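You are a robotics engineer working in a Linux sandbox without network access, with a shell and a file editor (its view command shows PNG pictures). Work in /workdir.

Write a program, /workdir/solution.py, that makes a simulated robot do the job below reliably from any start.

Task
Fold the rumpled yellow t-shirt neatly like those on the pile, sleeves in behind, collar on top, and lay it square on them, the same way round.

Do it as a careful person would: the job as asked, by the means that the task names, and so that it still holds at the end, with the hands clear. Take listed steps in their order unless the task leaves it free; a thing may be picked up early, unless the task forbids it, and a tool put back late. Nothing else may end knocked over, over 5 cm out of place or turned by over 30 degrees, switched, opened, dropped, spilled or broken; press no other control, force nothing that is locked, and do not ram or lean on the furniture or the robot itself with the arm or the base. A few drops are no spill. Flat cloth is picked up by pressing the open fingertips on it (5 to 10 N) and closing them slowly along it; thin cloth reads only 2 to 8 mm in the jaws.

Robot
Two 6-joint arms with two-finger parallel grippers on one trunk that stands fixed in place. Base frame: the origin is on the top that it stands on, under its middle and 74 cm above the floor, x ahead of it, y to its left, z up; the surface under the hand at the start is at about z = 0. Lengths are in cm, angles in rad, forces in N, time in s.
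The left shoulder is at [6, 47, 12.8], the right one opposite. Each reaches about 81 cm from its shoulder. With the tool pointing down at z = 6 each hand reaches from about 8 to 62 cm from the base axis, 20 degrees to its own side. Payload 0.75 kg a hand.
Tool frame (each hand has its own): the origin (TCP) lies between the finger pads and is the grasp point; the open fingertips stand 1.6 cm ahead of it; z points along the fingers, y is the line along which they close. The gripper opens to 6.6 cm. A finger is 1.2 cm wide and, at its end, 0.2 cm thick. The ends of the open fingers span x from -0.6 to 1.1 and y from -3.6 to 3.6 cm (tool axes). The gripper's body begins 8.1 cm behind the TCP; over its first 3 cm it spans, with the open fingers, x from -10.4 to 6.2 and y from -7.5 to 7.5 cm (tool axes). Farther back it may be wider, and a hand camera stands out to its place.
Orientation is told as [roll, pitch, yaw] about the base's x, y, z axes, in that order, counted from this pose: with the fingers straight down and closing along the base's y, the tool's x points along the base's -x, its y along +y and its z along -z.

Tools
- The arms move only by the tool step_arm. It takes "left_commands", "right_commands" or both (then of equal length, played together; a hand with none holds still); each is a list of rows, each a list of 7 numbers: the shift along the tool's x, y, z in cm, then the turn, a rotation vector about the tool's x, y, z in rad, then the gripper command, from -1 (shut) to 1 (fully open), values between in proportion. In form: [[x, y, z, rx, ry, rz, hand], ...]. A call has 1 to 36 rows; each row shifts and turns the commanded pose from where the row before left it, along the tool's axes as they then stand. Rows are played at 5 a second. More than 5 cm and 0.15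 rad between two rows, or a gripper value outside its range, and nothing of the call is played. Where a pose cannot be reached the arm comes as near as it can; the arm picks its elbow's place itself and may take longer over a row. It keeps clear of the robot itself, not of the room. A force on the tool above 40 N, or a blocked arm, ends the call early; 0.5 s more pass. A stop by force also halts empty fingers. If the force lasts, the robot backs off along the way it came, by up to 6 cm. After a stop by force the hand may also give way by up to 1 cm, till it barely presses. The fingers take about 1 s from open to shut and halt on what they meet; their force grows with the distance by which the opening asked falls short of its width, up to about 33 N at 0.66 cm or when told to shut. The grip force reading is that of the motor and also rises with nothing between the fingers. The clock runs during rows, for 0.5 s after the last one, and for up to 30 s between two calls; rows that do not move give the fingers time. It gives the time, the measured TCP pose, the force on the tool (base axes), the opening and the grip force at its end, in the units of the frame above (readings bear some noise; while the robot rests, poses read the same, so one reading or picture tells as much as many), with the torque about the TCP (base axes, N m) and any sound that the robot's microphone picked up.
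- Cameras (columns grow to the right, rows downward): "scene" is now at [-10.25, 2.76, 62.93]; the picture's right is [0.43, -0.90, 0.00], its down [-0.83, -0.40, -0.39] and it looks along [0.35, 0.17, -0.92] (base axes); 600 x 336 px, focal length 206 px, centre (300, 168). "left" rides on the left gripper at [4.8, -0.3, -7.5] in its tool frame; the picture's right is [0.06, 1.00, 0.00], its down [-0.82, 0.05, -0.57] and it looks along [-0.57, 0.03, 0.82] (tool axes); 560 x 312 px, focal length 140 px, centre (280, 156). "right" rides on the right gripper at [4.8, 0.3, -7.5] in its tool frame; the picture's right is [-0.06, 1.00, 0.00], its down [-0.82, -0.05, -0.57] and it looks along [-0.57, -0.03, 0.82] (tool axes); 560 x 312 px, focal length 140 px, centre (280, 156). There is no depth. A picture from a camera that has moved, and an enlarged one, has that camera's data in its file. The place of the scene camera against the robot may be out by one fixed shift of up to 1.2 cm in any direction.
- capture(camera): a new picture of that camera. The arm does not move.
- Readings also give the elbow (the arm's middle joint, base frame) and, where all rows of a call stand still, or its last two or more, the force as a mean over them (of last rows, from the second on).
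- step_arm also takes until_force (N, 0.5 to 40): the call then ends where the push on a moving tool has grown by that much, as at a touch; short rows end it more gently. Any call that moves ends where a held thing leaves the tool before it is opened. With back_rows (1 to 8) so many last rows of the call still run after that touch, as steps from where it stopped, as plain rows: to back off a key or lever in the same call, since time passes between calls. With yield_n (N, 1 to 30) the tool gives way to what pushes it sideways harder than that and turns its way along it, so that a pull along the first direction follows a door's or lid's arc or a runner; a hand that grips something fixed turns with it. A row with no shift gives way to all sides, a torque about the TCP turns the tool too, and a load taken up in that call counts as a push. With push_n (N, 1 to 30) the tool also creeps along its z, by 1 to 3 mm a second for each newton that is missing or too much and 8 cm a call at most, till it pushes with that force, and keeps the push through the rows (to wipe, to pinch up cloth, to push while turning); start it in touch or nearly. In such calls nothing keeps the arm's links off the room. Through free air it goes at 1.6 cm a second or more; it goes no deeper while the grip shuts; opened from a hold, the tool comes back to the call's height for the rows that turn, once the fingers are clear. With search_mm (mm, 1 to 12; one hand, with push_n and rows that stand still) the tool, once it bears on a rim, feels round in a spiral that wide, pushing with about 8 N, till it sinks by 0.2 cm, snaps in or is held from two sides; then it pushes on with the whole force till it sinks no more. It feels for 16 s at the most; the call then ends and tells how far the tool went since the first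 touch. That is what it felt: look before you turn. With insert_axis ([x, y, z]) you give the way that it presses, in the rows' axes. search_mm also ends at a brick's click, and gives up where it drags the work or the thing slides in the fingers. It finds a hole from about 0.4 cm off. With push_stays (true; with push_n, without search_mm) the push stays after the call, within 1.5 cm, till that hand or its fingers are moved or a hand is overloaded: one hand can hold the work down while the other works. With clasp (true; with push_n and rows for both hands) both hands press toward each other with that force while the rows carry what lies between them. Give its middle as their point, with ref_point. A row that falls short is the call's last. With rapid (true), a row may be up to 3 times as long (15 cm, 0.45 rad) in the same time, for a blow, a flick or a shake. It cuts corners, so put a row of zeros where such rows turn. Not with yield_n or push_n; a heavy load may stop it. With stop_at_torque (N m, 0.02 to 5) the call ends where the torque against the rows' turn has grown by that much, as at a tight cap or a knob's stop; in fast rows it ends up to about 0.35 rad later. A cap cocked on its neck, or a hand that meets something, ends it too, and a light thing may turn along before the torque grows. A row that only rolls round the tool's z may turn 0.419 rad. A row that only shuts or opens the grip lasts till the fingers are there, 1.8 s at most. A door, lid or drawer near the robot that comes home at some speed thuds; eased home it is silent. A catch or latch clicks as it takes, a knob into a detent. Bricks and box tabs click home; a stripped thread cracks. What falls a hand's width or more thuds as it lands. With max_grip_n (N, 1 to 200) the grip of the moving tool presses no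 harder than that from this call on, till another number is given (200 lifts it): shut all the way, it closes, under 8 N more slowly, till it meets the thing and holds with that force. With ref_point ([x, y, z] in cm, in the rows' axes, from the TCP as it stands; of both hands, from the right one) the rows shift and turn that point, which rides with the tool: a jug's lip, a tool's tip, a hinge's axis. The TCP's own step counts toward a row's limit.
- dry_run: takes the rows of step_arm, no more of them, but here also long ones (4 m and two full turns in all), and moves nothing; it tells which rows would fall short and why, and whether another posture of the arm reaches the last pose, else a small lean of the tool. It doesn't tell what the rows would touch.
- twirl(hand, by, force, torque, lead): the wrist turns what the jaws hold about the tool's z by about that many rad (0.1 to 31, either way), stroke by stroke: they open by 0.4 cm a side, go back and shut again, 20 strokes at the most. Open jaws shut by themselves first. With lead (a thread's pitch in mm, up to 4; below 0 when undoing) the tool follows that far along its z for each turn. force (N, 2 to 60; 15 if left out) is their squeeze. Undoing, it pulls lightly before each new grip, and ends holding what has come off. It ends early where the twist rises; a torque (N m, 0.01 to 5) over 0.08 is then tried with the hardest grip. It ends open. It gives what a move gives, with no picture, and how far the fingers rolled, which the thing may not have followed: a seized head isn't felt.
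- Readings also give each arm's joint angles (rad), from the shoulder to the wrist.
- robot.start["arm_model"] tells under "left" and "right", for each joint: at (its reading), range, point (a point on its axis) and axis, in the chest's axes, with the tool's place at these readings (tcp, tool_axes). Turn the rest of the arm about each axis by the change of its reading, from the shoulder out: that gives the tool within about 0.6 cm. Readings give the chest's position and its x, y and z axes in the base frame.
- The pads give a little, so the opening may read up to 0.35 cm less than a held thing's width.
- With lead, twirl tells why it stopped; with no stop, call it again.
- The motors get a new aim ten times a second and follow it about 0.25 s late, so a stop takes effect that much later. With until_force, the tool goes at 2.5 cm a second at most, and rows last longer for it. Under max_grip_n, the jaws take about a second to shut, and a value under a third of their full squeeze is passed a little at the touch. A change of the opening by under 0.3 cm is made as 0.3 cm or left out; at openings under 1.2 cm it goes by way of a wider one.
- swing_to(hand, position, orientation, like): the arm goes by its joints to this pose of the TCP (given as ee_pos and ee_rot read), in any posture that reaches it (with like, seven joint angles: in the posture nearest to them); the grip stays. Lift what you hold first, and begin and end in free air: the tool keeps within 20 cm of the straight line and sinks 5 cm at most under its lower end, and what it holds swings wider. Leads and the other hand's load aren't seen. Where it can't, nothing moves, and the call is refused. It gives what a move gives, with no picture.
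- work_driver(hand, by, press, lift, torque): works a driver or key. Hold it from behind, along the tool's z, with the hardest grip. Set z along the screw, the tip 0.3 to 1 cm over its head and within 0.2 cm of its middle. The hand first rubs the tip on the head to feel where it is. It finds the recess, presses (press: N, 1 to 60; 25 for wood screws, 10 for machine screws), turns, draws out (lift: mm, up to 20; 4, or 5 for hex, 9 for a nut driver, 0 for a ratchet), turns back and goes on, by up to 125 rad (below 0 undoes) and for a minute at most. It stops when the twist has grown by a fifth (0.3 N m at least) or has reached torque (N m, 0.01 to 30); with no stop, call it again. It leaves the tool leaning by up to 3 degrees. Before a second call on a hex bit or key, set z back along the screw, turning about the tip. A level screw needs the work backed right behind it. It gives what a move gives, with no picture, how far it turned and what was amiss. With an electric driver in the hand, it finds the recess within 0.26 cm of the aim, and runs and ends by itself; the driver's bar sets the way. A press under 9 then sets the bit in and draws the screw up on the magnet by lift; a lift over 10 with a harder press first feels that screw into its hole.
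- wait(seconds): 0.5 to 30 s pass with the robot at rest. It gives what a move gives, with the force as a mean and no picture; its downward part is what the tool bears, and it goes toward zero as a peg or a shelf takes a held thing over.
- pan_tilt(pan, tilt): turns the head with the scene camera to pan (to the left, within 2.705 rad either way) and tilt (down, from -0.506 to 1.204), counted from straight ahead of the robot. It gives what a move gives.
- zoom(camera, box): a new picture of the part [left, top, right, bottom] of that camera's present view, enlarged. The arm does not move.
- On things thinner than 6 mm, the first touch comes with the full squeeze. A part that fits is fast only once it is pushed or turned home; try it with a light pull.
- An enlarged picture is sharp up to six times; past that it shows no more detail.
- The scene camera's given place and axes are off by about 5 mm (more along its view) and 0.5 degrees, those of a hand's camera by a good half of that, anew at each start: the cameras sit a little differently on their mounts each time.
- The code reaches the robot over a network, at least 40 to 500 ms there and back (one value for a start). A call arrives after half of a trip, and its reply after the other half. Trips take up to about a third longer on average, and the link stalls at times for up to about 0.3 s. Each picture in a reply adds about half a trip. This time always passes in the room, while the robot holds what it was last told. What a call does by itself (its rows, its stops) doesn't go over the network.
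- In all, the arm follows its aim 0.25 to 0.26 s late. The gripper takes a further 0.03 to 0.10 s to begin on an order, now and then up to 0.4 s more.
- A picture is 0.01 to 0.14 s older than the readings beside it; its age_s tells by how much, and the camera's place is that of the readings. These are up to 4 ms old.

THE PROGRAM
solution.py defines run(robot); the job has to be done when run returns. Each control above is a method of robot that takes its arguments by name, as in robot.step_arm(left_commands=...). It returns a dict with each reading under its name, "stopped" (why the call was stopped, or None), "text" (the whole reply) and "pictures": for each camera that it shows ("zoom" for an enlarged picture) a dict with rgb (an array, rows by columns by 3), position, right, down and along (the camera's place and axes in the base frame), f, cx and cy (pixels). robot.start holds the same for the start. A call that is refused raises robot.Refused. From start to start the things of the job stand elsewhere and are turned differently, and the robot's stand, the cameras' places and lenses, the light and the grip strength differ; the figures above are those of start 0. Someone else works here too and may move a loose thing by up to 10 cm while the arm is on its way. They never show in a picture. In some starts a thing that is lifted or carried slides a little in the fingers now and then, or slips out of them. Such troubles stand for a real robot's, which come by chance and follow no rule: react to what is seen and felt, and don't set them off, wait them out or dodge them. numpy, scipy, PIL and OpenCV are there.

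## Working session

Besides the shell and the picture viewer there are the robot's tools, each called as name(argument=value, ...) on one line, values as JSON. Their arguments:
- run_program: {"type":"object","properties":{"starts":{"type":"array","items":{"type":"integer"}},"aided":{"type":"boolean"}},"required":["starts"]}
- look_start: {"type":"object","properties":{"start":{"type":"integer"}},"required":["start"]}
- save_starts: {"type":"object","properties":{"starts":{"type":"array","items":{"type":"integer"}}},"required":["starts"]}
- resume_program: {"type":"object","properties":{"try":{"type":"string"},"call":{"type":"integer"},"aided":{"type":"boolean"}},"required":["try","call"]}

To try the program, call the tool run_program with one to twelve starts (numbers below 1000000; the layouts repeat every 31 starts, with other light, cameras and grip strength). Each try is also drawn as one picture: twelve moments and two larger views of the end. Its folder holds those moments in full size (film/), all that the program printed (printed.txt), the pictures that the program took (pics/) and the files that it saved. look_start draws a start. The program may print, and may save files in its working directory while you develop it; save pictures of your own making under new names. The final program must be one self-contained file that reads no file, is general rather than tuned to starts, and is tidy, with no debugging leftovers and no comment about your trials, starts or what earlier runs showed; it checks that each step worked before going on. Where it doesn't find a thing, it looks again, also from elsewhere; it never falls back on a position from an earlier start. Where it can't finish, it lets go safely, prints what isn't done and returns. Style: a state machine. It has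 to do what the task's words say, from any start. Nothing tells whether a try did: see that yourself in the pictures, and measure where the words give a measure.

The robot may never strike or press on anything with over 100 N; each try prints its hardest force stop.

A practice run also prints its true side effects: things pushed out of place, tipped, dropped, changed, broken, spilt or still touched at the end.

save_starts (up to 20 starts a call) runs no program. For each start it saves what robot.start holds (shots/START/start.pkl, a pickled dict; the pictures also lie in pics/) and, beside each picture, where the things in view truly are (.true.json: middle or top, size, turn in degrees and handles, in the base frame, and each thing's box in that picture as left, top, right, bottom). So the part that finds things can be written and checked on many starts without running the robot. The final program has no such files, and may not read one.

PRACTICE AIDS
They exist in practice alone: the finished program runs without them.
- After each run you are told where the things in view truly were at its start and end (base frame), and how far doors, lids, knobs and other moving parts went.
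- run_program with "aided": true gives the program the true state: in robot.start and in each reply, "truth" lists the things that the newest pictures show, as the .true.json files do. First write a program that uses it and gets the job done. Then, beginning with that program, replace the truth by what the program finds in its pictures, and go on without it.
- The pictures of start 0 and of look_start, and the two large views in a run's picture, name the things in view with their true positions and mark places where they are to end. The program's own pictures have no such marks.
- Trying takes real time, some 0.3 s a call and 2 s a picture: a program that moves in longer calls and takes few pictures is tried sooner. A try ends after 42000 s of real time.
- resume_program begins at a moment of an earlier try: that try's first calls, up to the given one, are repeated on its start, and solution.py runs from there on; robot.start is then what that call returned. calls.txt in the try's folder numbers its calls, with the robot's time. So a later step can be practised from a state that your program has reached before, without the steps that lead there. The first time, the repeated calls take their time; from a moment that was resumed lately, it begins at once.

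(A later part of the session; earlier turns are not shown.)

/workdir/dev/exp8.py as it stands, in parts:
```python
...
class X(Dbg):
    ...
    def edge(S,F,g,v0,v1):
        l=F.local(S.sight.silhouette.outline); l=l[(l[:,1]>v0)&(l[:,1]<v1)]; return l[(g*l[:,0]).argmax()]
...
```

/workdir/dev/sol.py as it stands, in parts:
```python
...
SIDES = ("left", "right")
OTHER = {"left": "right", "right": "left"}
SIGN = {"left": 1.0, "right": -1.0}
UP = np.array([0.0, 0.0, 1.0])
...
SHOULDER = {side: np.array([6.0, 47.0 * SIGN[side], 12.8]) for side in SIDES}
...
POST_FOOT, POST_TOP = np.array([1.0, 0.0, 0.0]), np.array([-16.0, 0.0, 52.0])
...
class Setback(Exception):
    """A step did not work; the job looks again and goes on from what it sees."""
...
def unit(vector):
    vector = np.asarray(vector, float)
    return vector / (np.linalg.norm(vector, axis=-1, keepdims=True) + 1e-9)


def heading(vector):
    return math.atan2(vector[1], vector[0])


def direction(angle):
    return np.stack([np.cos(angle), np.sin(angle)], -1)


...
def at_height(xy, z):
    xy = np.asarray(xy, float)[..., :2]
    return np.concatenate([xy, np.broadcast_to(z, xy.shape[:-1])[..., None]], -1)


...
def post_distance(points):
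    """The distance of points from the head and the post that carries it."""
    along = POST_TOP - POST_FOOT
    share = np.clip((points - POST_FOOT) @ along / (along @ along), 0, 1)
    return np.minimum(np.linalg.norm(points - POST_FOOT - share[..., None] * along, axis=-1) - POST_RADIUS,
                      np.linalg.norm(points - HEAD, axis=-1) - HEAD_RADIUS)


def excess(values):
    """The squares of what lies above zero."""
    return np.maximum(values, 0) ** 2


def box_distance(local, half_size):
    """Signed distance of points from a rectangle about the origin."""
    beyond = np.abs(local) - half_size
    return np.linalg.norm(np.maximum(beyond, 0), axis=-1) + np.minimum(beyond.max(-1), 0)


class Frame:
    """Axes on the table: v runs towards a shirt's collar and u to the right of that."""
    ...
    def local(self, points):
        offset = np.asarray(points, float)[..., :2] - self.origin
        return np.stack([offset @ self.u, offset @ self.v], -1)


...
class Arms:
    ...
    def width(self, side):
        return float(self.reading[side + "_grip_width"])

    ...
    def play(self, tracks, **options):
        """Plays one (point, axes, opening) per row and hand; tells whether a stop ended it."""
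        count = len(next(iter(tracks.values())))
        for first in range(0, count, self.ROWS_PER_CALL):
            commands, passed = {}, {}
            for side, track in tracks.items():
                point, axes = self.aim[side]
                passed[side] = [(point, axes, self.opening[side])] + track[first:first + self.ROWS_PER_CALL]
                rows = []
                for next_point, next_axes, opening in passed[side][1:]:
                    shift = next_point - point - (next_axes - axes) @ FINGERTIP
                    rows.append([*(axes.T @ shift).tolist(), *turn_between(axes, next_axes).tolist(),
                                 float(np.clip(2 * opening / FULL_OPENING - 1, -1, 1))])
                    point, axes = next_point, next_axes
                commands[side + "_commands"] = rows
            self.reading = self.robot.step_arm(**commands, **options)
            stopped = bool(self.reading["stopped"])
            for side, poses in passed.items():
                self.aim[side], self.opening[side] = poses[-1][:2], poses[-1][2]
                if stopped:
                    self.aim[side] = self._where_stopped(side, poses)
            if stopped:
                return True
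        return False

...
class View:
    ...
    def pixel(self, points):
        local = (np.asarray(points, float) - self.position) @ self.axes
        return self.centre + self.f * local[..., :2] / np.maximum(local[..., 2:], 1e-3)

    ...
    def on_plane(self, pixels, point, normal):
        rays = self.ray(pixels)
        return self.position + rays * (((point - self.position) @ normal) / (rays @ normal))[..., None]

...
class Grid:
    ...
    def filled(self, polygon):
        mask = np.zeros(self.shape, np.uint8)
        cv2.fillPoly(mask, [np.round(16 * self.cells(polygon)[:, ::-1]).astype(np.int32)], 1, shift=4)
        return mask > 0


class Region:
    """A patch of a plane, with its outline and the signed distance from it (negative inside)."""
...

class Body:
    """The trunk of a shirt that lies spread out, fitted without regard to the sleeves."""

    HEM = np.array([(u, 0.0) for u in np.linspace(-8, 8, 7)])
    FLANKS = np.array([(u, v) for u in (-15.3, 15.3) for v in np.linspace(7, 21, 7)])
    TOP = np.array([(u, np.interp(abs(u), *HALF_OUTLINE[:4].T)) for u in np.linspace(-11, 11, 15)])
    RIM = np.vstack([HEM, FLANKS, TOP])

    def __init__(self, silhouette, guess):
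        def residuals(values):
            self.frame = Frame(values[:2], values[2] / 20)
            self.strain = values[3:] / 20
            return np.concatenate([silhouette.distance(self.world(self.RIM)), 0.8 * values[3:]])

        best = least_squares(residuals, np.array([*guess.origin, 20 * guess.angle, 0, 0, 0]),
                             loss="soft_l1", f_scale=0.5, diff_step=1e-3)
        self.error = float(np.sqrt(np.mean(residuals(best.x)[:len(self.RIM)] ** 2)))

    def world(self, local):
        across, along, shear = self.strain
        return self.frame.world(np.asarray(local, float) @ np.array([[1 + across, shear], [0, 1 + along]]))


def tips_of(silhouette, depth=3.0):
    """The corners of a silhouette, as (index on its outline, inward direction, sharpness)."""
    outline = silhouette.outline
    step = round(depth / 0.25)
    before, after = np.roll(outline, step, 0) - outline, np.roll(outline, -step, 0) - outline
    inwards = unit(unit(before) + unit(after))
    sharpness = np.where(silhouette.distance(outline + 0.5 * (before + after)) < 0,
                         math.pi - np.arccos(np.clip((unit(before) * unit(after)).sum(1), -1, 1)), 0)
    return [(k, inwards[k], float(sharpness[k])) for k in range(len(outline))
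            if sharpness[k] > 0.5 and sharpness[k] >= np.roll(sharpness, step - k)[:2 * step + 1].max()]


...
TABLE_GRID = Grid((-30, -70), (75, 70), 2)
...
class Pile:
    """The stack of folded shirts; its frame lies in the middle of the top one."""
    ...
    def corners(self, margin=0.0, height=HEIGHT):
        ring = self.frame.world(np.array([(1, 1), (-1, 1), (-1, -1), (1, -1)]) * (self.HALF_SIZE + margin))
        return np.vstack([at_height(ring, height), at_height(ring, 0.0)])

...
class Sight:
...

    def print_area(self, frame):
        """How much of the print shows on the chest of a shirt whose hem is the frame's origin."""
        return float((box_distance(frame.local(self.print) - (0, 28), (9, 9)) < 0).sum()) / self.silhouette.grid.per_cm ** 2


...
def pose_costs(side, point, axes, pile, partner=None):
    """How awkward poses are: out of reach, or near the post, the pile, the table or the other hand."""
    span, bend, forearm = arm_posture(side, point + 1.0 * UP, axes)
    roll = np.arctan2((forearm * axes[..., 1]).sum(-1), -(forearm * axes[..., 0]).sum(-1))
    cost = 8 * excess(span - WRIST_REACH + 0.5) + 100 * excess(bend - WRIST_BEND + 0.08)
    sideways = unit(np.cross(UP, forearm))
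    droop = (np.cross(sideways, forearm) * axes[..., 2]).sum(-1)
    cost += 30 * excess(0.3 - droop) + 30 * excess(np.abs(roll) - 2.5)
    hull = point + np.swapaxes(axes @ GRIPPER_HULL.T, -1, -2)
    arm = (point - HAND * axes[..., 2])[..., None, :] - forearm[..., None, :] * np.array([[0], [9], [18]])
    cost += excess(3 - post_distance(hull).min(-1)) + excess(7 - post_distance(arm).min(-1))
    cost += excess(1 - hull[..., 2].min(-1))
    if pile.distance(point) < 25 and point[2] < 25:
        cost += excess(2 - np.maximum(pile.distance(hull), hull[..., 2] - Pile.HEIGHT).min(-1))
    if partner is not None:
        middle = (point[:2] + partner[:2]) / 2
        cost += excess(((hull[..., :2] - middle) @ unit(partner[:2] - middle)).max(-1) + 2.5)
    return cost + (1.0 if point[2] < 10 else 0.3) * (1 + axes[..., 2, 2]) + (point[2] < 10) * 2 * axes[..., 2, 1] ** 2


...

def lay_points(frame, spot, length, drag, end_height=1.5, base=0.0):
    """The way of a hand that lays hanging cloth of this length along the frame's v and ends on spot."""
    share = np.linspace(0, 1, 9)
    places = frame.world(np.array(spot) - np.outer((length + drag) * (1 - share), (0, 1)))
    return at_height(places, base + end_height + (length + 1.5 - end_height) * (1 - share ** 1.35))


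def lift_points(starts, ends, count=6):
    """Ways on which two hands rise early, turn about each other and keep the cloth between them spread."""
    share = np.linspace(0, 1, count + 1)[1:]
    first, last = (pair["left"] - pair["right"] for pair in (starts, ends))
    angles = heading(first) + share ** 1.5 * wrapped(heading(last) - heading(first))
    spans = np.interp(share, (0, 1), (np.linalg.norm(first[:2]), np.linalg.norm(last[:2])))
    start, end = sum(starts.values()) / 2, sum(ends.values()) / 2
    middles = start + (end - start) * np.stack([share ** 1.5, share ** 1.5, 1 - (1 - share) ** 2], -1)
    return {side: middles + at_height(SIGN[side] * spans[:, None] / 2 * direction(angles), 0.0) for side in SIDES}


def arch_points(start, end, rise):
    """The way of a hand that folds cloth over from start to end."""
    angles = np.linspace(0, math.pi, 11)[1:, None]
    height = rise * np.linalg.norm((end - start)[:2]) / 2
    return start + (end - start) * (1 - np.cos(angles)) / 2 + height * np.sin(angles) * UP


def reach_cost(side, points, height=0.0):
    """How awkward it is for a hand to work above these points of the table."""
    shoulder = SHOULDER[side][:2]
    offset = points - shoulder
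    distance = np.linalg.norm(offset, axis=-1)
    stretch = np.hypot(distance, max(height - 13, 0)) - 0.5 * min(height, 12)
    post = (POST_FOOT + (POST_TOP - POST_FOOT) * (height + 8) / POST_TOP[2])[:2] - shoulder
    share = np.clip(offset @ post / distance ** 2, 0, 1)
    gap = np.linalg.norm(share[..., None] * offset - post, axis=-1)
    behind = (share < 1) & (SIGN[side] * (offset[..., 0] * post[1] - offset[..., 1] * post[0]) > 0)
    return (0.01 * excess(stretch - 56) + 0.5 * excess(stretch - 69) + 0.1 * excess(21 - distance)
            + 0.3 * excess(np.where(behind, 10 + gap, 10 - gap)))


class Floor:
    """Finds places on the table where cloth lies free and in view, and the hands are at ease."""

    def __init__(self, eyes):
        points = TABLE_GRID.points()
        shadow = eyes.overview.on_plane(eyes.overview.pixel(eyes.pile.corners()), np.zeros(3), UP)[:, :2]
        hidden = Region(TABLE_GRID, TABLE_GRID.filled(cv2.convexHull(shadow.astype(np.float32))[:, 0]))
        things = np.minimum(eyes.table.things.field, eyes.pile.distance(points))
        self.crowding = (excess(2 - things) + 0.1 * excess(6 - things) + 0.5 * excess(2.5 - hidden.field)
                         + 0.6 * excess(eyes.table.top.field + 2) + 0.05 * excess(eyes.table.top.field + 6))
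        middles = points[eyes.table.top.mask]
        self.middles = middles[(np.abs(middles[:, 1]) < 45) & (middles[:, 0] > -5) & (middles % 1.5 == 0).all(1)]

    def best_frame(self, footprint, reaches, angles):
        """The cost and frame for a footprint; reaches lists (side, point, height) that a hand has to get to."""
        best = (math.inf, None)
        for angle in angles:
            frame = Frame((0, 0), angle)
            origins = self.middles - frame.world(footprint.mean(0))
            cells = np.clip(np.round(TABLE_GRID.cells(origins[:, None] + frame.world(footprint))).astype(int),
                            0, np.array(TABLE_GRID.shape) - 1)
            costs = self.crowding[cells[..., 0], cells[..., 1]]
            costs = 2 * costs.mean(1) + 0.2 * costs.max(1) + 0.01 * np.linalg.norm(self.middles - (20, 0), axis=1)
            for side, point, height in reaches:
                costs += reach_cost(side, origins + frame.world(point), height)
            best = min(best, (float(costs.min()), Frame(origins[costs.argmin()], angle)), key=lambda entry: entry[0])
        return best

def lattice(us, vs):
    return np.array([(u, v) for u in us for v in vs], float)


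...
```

```bash
cd /workdir; mkdir -p old; cp -r src old/src_010; cp dev/sol.py old/sol_010.py
python - <<'EOF'
import re
# ---- pattern: collar detector and edge helpers replace Body
p=open('src/d_pattern.py').read()
a=p.index('class Body:'); b=p.index('def tips_of')
p=p[:a]+p[b:]
p+='''

# The shirt's top edge from the middle of the neck to past the shoulder: u and v from the neck.
HALF_TOP = np.array([(0, -0.3), (1, -0.23), (2, -0.11), (3, 0.1), (4, 0.39), (4.5, 0.64), (5, 0.98), (5.5, 0.93),
                     (6, 0.54), (6.5, 0.06), (7, -0.19), (8, -0.66), (9, -1.12), (10, -1.53), (14, -3.5)])


def likely_collars(silhouette, reach=10.0):
    """The stretches of the outline that look most like the collar: (error, frame at the neck), the best first."""
    half = HALF_TOP[HALF_TOP[:, 0] <= reach]
    top = np.vstack([half[:0:-1] * (-1, 1), half])
    before, after = np.roll(silhouette.outline, 21, 0), np.roll(silhouette.outline, -21, 0)
    ups = unit(after - before)[:, ::-1] * (-1, 1)
    ups *= np.sign(np.median(silhouette.distance(silhouette.outline + ups)))
    necks = (before + after) / 2 - 0.95 * ups
    laid = necks[:, None] + top[:, :1] * (ups[:, ::-1] * (1, -1))[:, None] + top[:, 1:] * ups[:, None]
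    errors = (silhouette.distance(laid) ** 2).mean(1)
    shoulders = np.maximum(top[:, :1] * (1, -1) - 6, 0) / 4

    def residuals(values):
        bent = top * (1 + values[3] / 10, 1) + np.outer(shoulders @ values[4:], (0, 1))
        return np.concatenate([silhouette.distance(Frame(values[:2], values[2] / 8).world(bent)), 0.75 * values[3:]])

    dips = [k for k in np.argsort(errors) if errors[k] <= np.roll(errors, 10 - k)[:21].min()]
    fits = [least_squares(residuals, [*necks[k], 8 * heading(ups[k]), 0, 0, 0], max_nfev=15) for k in dips[:5]]
    return [(math.sqrt(2 * fit.cost / len(top)), Frame(fit.x[:2], fit.x[2] / 8))
            for fit in sorted(fits, key=lambda fit: fit.cost)]


def farthest(points, axis, way, marks):
    """How far an outline goes one way along an axis, at these marks of the other axis."""
    return np.array([way * max(way * points[np.abs(points[:, 1 - axis] - mark) < 0.4, axis], default=0.0)
                     for mark in marks])


class Edge:
    """The straight line nearest to one side of an outline, between two marks."""

    def __init__(self, points, axis, way, low, high):
        marks = np.linspace(low, high, 15)
        values = farthest(points, axis, way, marks)
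        first, second = np.triu_indices(len(marks), 4)
        self.slope = float(np.median((values[second] - values[first]) / (marks[second] - marks[first])))
        self.offset = float(np.median(values - self.slope * marks))
        self.roughness = float(np.sqrt(np.mean((values - self.at(marks)) ** 2)))

    def at(self, mark):
        return self.offset + self.slope * mark


class Trunk:
    """The hem and the two sides of a shirt that lies stretched out below its collar."""

    def __init__(self, silhouette, collar):
        self.collar = collar
        self.frame = Frame(collar.origin, heading(collar.origin - silhouette.centre))
        for _ in range(3):
            frame, points = self.frame, self.frame.local(silhouette.outline)
            self.hem = Edge(points, 1, -1, -7, 7)
            self.sides = {way: Edge(points, 0, way, self.hem.offset + 4, self.hem.offset + 19) for way in (-1, 1)}
            middle = sum(side.at(self.hem.offset + 8) for side in self.sides.values()) / 2
            self.frame = Frame(collar.origin, heading(collar.origin - frame.world((middle, self.hem.offset + 8))))
        self.frame, self.length = frame, -self.hem.offset
        self.width = self.sides[1].at(8 - self.length) - self.sides[-1].at(8 - self.length)
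        self.roughness = max(edge.roughness for edge in (self.hem, *self.sides.values()))

    def near_hem(self, way, from_side, from_hem):
        """The point that lies so far inside one side and so far above the hem."""
        u = self.sides[way].at(5 - self.length) - way * from_side
        return self.frame.world((u, self.hem.at(u) + from_hem))
'''
open('src/d_pattern.py','w').write(p)

e=open('src/e_room.py').read()
e=e.replace('''    def print_area(self, frame):
        """How much of the print shows on the chest of a shirt whose hem is the frame's origin."""
        return float((box_distance(frame.local(self.print) - (0, 28), (9, 9)) < 0).sum()) / self.silhouette.grid.per_cm ** 2
''','''    def print_area(self, frame, middle, half_size=(9, 9)):
        """How much of the print shows in a rectangle of a frame."""
        inside = box_distance(frame.local(self.print) - middle, half_size) < 0
        return float(inside.sum()) / self.silhouette.grid.per_cm ** 2
''')
open('src/e_room.py','w').write(e)

f=open('src/f_plan.py').read()
f=f.replace("cost += excess(3 - post_distance(hull).min(-1)) + excess(7 - post_distance(arm).min(-1))\n    cost += excess(1 - hull[..., 2].min(-1))","cost += 2 * excess(4 - post_distance(hull).min(-1)) + 2 * excess(7.5 - post_distance(arm).min(-1))\n    cost += 5 * excess(1 - hull[..., 2].min(-1))")
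f=f.replace("cost += excess(2 - np.maximum(pile.distance(hull), hull[..., 2] - Pile.HEIGHT).min(-1))","cost += 5 * excess(2 - np.maximum(pile.distance(hull), hull[..., 2] - Pile.HEIGHT).min(-1))")
f=f.replace("cost += excess(((hull","cost += 3 * excess(((hull")
a=f.index('def lay_points'); b=f.index('def lift_points')
f=f[:a]+'''def slope_down(length, drag, end_height=1.2):
    """The profile, as (way still to go, height), on which hanging cloth of this length is laid down."""
    share = np.linspace(0, 1, 9)
    return np.stack([(length + drag) * (1 - share), end_height + (length + 2.5 - end_height) * (1 - share ** 1.35)], -1)


def lay_points(spot, way, profile):
    """The points of a hand that follows a profile along a way and ends above spot."""
    return at_height(np.asarray(spot)[:2] - profile[:, :1] * way, profile[:, 1])


'''+f[b:]
a=f.index('def arch_points'); b=f.index('def reach_cost')
f=f[:a]+f[b:]
a=f.index('def reach_cost'); b=f.index('def lattice')
f=f[:a]+'''def reach_cost(side, points, height=0.0):
    """How awkward it is for a hand to work above these points of the table."""
    shoulder = SHOULDER[side][:2]
    offset = points - shoulder
    distance = np.linalg.norm(offset, axis=-1) + 1e-6
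    stretch = np.hypot(distance, max(height - 13, 0)) - 0.5 * min(height, 14)
    post = (POST_FOOT + (POST_TOP - POST_FOOT) * (height + 8) / POST_TOP[2])[:2] - shoulder
    share = np.clip(offset @ post / distance ** 2, 0, 1)
    gap = np.linalg.norm(share[..., None] * offset - post, axis=-1)
    behind = (share < 1) & (SIGN[side] * (offset[..., 0] * post[1] - offset[..., 1] * post[0]) > 0)
    return (0.01 * excess(stretch - 56) + 0.5 * excess(stretch - 69) + 0.1 * excess(21 - distance)
            + 0.3 * excess(np.where(behind, 12 + gap, 12 - gap)))


def pair_cost(points, height=0.0):
    """How awkward it is for both hands to work above their points at once."""
    cost = 30 * excess(-0.1 - unit(points["left"] - points["right"])[..., 1])
    for side in SIDES:
        arm, other = (points[each] - SHOULDER[side][:2] for each in (side, OTHER[side]))
        share = np.clip((other * arm).sum(-1) / ((arm * arm).sum(-1) + 1e-6), 0, 1)
        cost += reach_cost(side, points[side], height)
        cost += 0.1 * excess(13 - np.linalg.norm(other - share[..., None] * arm, axis=-1))
    return cost


def both_ways(first, second):
    """The two ways to share two things out between the hands."""
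    return [{"left": first, "right": second}, {"left": second, "right": first}]


class Floor:
    """How crowded each point of the table is: by things, by its edge, or hidden behind the pile."""

    def __init__(self, eyes):
        points = TABLE_GRID.points()
        shadow = eyes.overview.on_plane(eyes.overview.pixel(eyes.pile.corners()), np.zeros(3), UP)[:, :2]
        hidden = Region(TABLE_GRID, TABLE_GRID.filled(cv2.convexHull(shadow.astype(np.float32))[:, 0]))
        things = np.minimum(eyes.table.things.field, eyes.pile.distance(points))
        self.crowding = (excess(2 - things) + 0.1 * excess(6 - things) + 0.5 * excess(2.5 - hidden.field)
                         + 0.6 * excess(eyes.table.top.field + 2) + 0.05 * excess(eyes.table.top.field + 6))
        free = eyes.table.top.mask & (self.crowding < 0.5)
        self.middles = points[free & (np.abs(points[..., 1]) < 42) & (points[..., 0] > 0) & (points % 2 == 0).all(-1)]

    def at(self, points):
        cells = np.clip(np.round(TABLE_GRID.cells(points)).astype(int), 0, np.array(TABLE_GRID.shape) - 1)
        return self.crowding[cells[..., 0], cells[..., 1]]


class Places:
    """The frames in which a footprint lies fairly free on the table, with the cost of each."""

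    def __init__(self, floor, footprint):
        origins, angles, costs = [], [], []
        for angle in np.radians(np.arange(-180, 180, 7.5)):
            turned = Frame((0, 0), angle).world(footprint)
            origins.append(floor.middles - turned.mean(0))
            angles.append(np.full(len(floor.middles), angle))
            crowding = floor.at(origins[-1][:, None] + turned)
            costs.append(2 * crowding.mean(1) + 0.2 * crowding.max(1)
                         + 0.01 * np.linalg.norm(floor.middles - (20, 0), axis=1))
        costs = np.concatenate(costs)
        kept = costs < costs.min() + 15
        self.origins, self.angles, self.costs = np.vstack(origins)[kept], np.concatenate(angles)[kept], costs[kept]
        self.v = direction(self.angles)
        self.u = self.v[:, ::-1] * (1, -1)

    def world(self, local):
        return self.origins + local[0] * self.u + local[1] * self.v

    def pair(self, spots, shift=(0, 0), height=0.0):
        """The cost in each frame of having the hands above these spots."""
        return pair_cost({side: self.world(np.add(spot, shift)) for side, spot in spots.items()}, height)

    def either(self, first, second):
        return np.minimum(*(self.pair(spots) for spots in both_ways(first, second)))

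    def lay(self, spots, way, profile):
        """The cost in each frame of laying cloth down along a way, with the hands ending on these spots."""
        return self.pair(spots) + self.pair(spots, -profile[0, 0] * np.array(way), profile[0, 1])

    def best(self, costs):
        total = self.costs + costs
        return float(total.min()), Frame(self.origins[total.argmin()], self.angles[total.argmin()])


def lattice(us, vs):
    return np.array([(u, v) for u in us for v in vs], float)
'''
open('src/f_plan.py','w').write(f)

b=open('src/b_motion.py').read()
b=b.replace('''        if stopped:
            raise Setback("a pinch was stopped: " + str(self.reading["stopped"]))
        if any(self.width(side) > 2.5 for side in heights):''','''        if stopped or any(self.width(side) > 2.5 for side in heights):''')
open('src/b_motion.py','w').write(b)
EOF
cat dev/build.py; grep -h STOP runs/010_start*/log.txt | sort | uniq -c | cut -c1-250; grep -h -A12 Traceback runs/010_start*/log.txt | grep -v '^  *\^' | cut -c1-160 | tail -60; cat start0/pics/000_scene.json; python - <<'EOF'
import pickle
s=pickle.load(open('/workdir/shots/0/start.pkl','rb'))
for j in s['arm_model']['left']['joints'] if isinstance(s['arm_model']['left'],dict) and 'joints' in s['arm_model']['left'] else [s['arm_model']['left']]: print(j)
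EOF
```

```text
import glob
s=''.join(open(f).read() for f in sorted(glob.glob('/workdir/src/*.py')))
open('/workdir/dev/sol.py','w').write(s)
      1    STOP 90 stopped in row 8 (left hand): the held thing left the tool; the commanded pose is now the measured one
    ~~~~~~~~~^^^^^^^^^^^^^^^^^
  File "/workdir/dev/sol.py", line 253, in move
    self._check_arrival(sides)
    ~~~~~~~~~~~~~~~~~~~^^^^^^^
--
Traceback (most recent call last):
  File "/workdir/dev/exp8.py", line 186, in run
    try: x.run()
         ~~~~~^^
  File "/workdir/dev/exp8.py", line 179, in run
    S.folds(B); S.transfer(B.frame)
    ~~~~~~~^^^
  File "/workdir/dev/exp8.py", line 139, in folds
    else: S.flap(B,g,S.edge(F,g,30,33.5),9.3,ls,r[j],b[j],f's{g}')
          ~~~~~~^^^^^^^^^^^^^^^^^^^^^^^^^^^^^^^^^^^^^^^^^^^^^^^^^^
  File "/workdir/dev/exp8.py", line 119, in flap
    S.hands.park([OTHER[s]]); S.pinch(P,op,tag); S.hands.carry(P.legs,S.V['fold_speed']); S.arms.settle({s:end}); S.dots.append((S.arms.place(s),(255,0,0)))
                              ~~~~~~~^^^^^^^^^^
--
Traceback (most recent call last):
  File "/workdir/dev/exp8.py", line 186, in run
    try: x.run()
         ~~~~~^^
  File "/workdir/dev/exp8.py", line 179, in run
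    S.folds(B); S.transfer(B.frame)
    ~~~~~~~^^^
  File "/workdir/dev/exp8.py", line 138, in folds
    if what=='h': S.flap(B,g,S.edge(F,g,*low),Wl,ll,r[j],b[j],f'h{g}')
                  ~~~~~~^^^^^^^^^^^^^^^^^^^^^^^^^^^^^^^^^^^^^^^^^^^^^^
  File "/workdir/dev/exp8.py", line 119, in flap
    S.hands.park([OTHER[s]]); S.pinch(P,op,tag); S.hands.carry(P.legs,S.V['fold_speed']); S.arms.settle({s:end}); S.dots.append((S.arms.place(s),(255,0,0)))
                              ~~~~~~~^^^^^^^^^^
--
Traceback (most recent call last):
  File "/workdir/dev/exp8.py", line 186, in run
    try: x.run()
         ~~~~~^^
  File "/workdir/dev/exp8.py", line 179, in run
    S.folds(B); S.transfer(B.frame)
    ~~~~~~~^^^
  File "/workdir/dev/exp8.py", line 133, in folds
    S.fold_back(B,{s:a.aim[s] for s in SIDES},np.mean([F.local(a.place(s))[1] for s in SIDES])+.5,1.5,3.5); sil=S.look('half',F=F)
    ~~~~~~~~~~~^^^^^^^^^^^^^^^^^^^^^^^^^^^^^^^^^^^^^^^^^^^^^^^^^^^^^^^^^^^^^^^^^^^^^^^^^^^^^^^^^^^^^^^^^^^
  File "/workdir/dev/exp8.py", line 129, in fold_back
    S.hands.carry(P.legs,3); a.settle(ends); S.dots+=[(a.place(s),(255,0,0)) for s in SIDES]; S.note('halved'); S.hands.let_go(SIDES,op,1.5*F.v)
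    ~~~~~~~~~~~~~^^^^^^^^^^
--
Traceback (most recent call last):
  File "/workdir/dev/exp8.py", line 186, in run
    try: x.run()
         ~~~~~^^
  File "/workdir/dev/exp8.py", line 179, in run
    S.folds(B); S.transfer(B.frame)
    ~~~~~~~^^^
  File "/workdir/dev/exp8.py", line 138, in folds
    if what=='h': S.flap(B,g,S.edge(F,g,*low),Wl,ll,r[j],b[j],f'h{g}')
                  ~~~~~~^^^^^^^^^^^^^^^^^^^^^^^^^^^^^^^^^^^^^^^^^^^^^^
  File "/workdir/dev/exp8.py", line 119, in flap
    S.hands.park([OTHER[s]]); S.pinch(P,op,tag); S.hands.carry(P.legs,S.V['fold_speed']); S.arms.settle({s:end}); S.dots.append((S.arms.place(s),(255,0,0)))
                              ~~~~~~~^^^^^^^^^^
{"position": [-10.25, 2.76, 62.93], "right": [0.4324, -0.9017, 0.0], "down": [-0.8321, -0.399, -0.3852], "along": [0.3473, 0.1666, -0.9228], "f": 206.1, "cx": 300.0, "cy": 168.0, "age_s": 0.044}{'at': [0.50475, -0.2515, 0.0, 1.44199, 0.0, 1.9703, 0.5037], 'range': [[-3.05433, 3.05433], [-1.81514, 1.22173], [0.0, 0.0], [0.03491, 3.10669], [-3.05433, 3.05433], [-1.8326, 2.19911], [-3.05433, 3.05433]], 'point': [[6.0, 47.0, -4.8], [6.0, 47.0, 0.0], [6.0, 47.0, 0.0], [4.51, 47.82, 30.54], [20.77, 38.84, 37.97], [28.89, 34.35, 41.68], [28.72, 34.45, 31.21]], 'axis': [[0.0, 0.0, -1.0], [0.4837, 0.8753, 0.0], [0.0, 0.0, 0.0], [0.4837, 0.8753, 0.0], [-0.8127, 0.4491, -0.3713], [0.4836, 0.8753, 0.0], [0.0168, -0.0093, 0.9998]], 'slides': [False, False, False, False, False, False, False], 'tcp': [28.57, 34.54, 21.71], 'tool_axes': [[-0.9999, 0.0003, 0.016], [0.0005, 1.0, 0.0093], [-0.016, 0.0093, -0.9998]]}
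```

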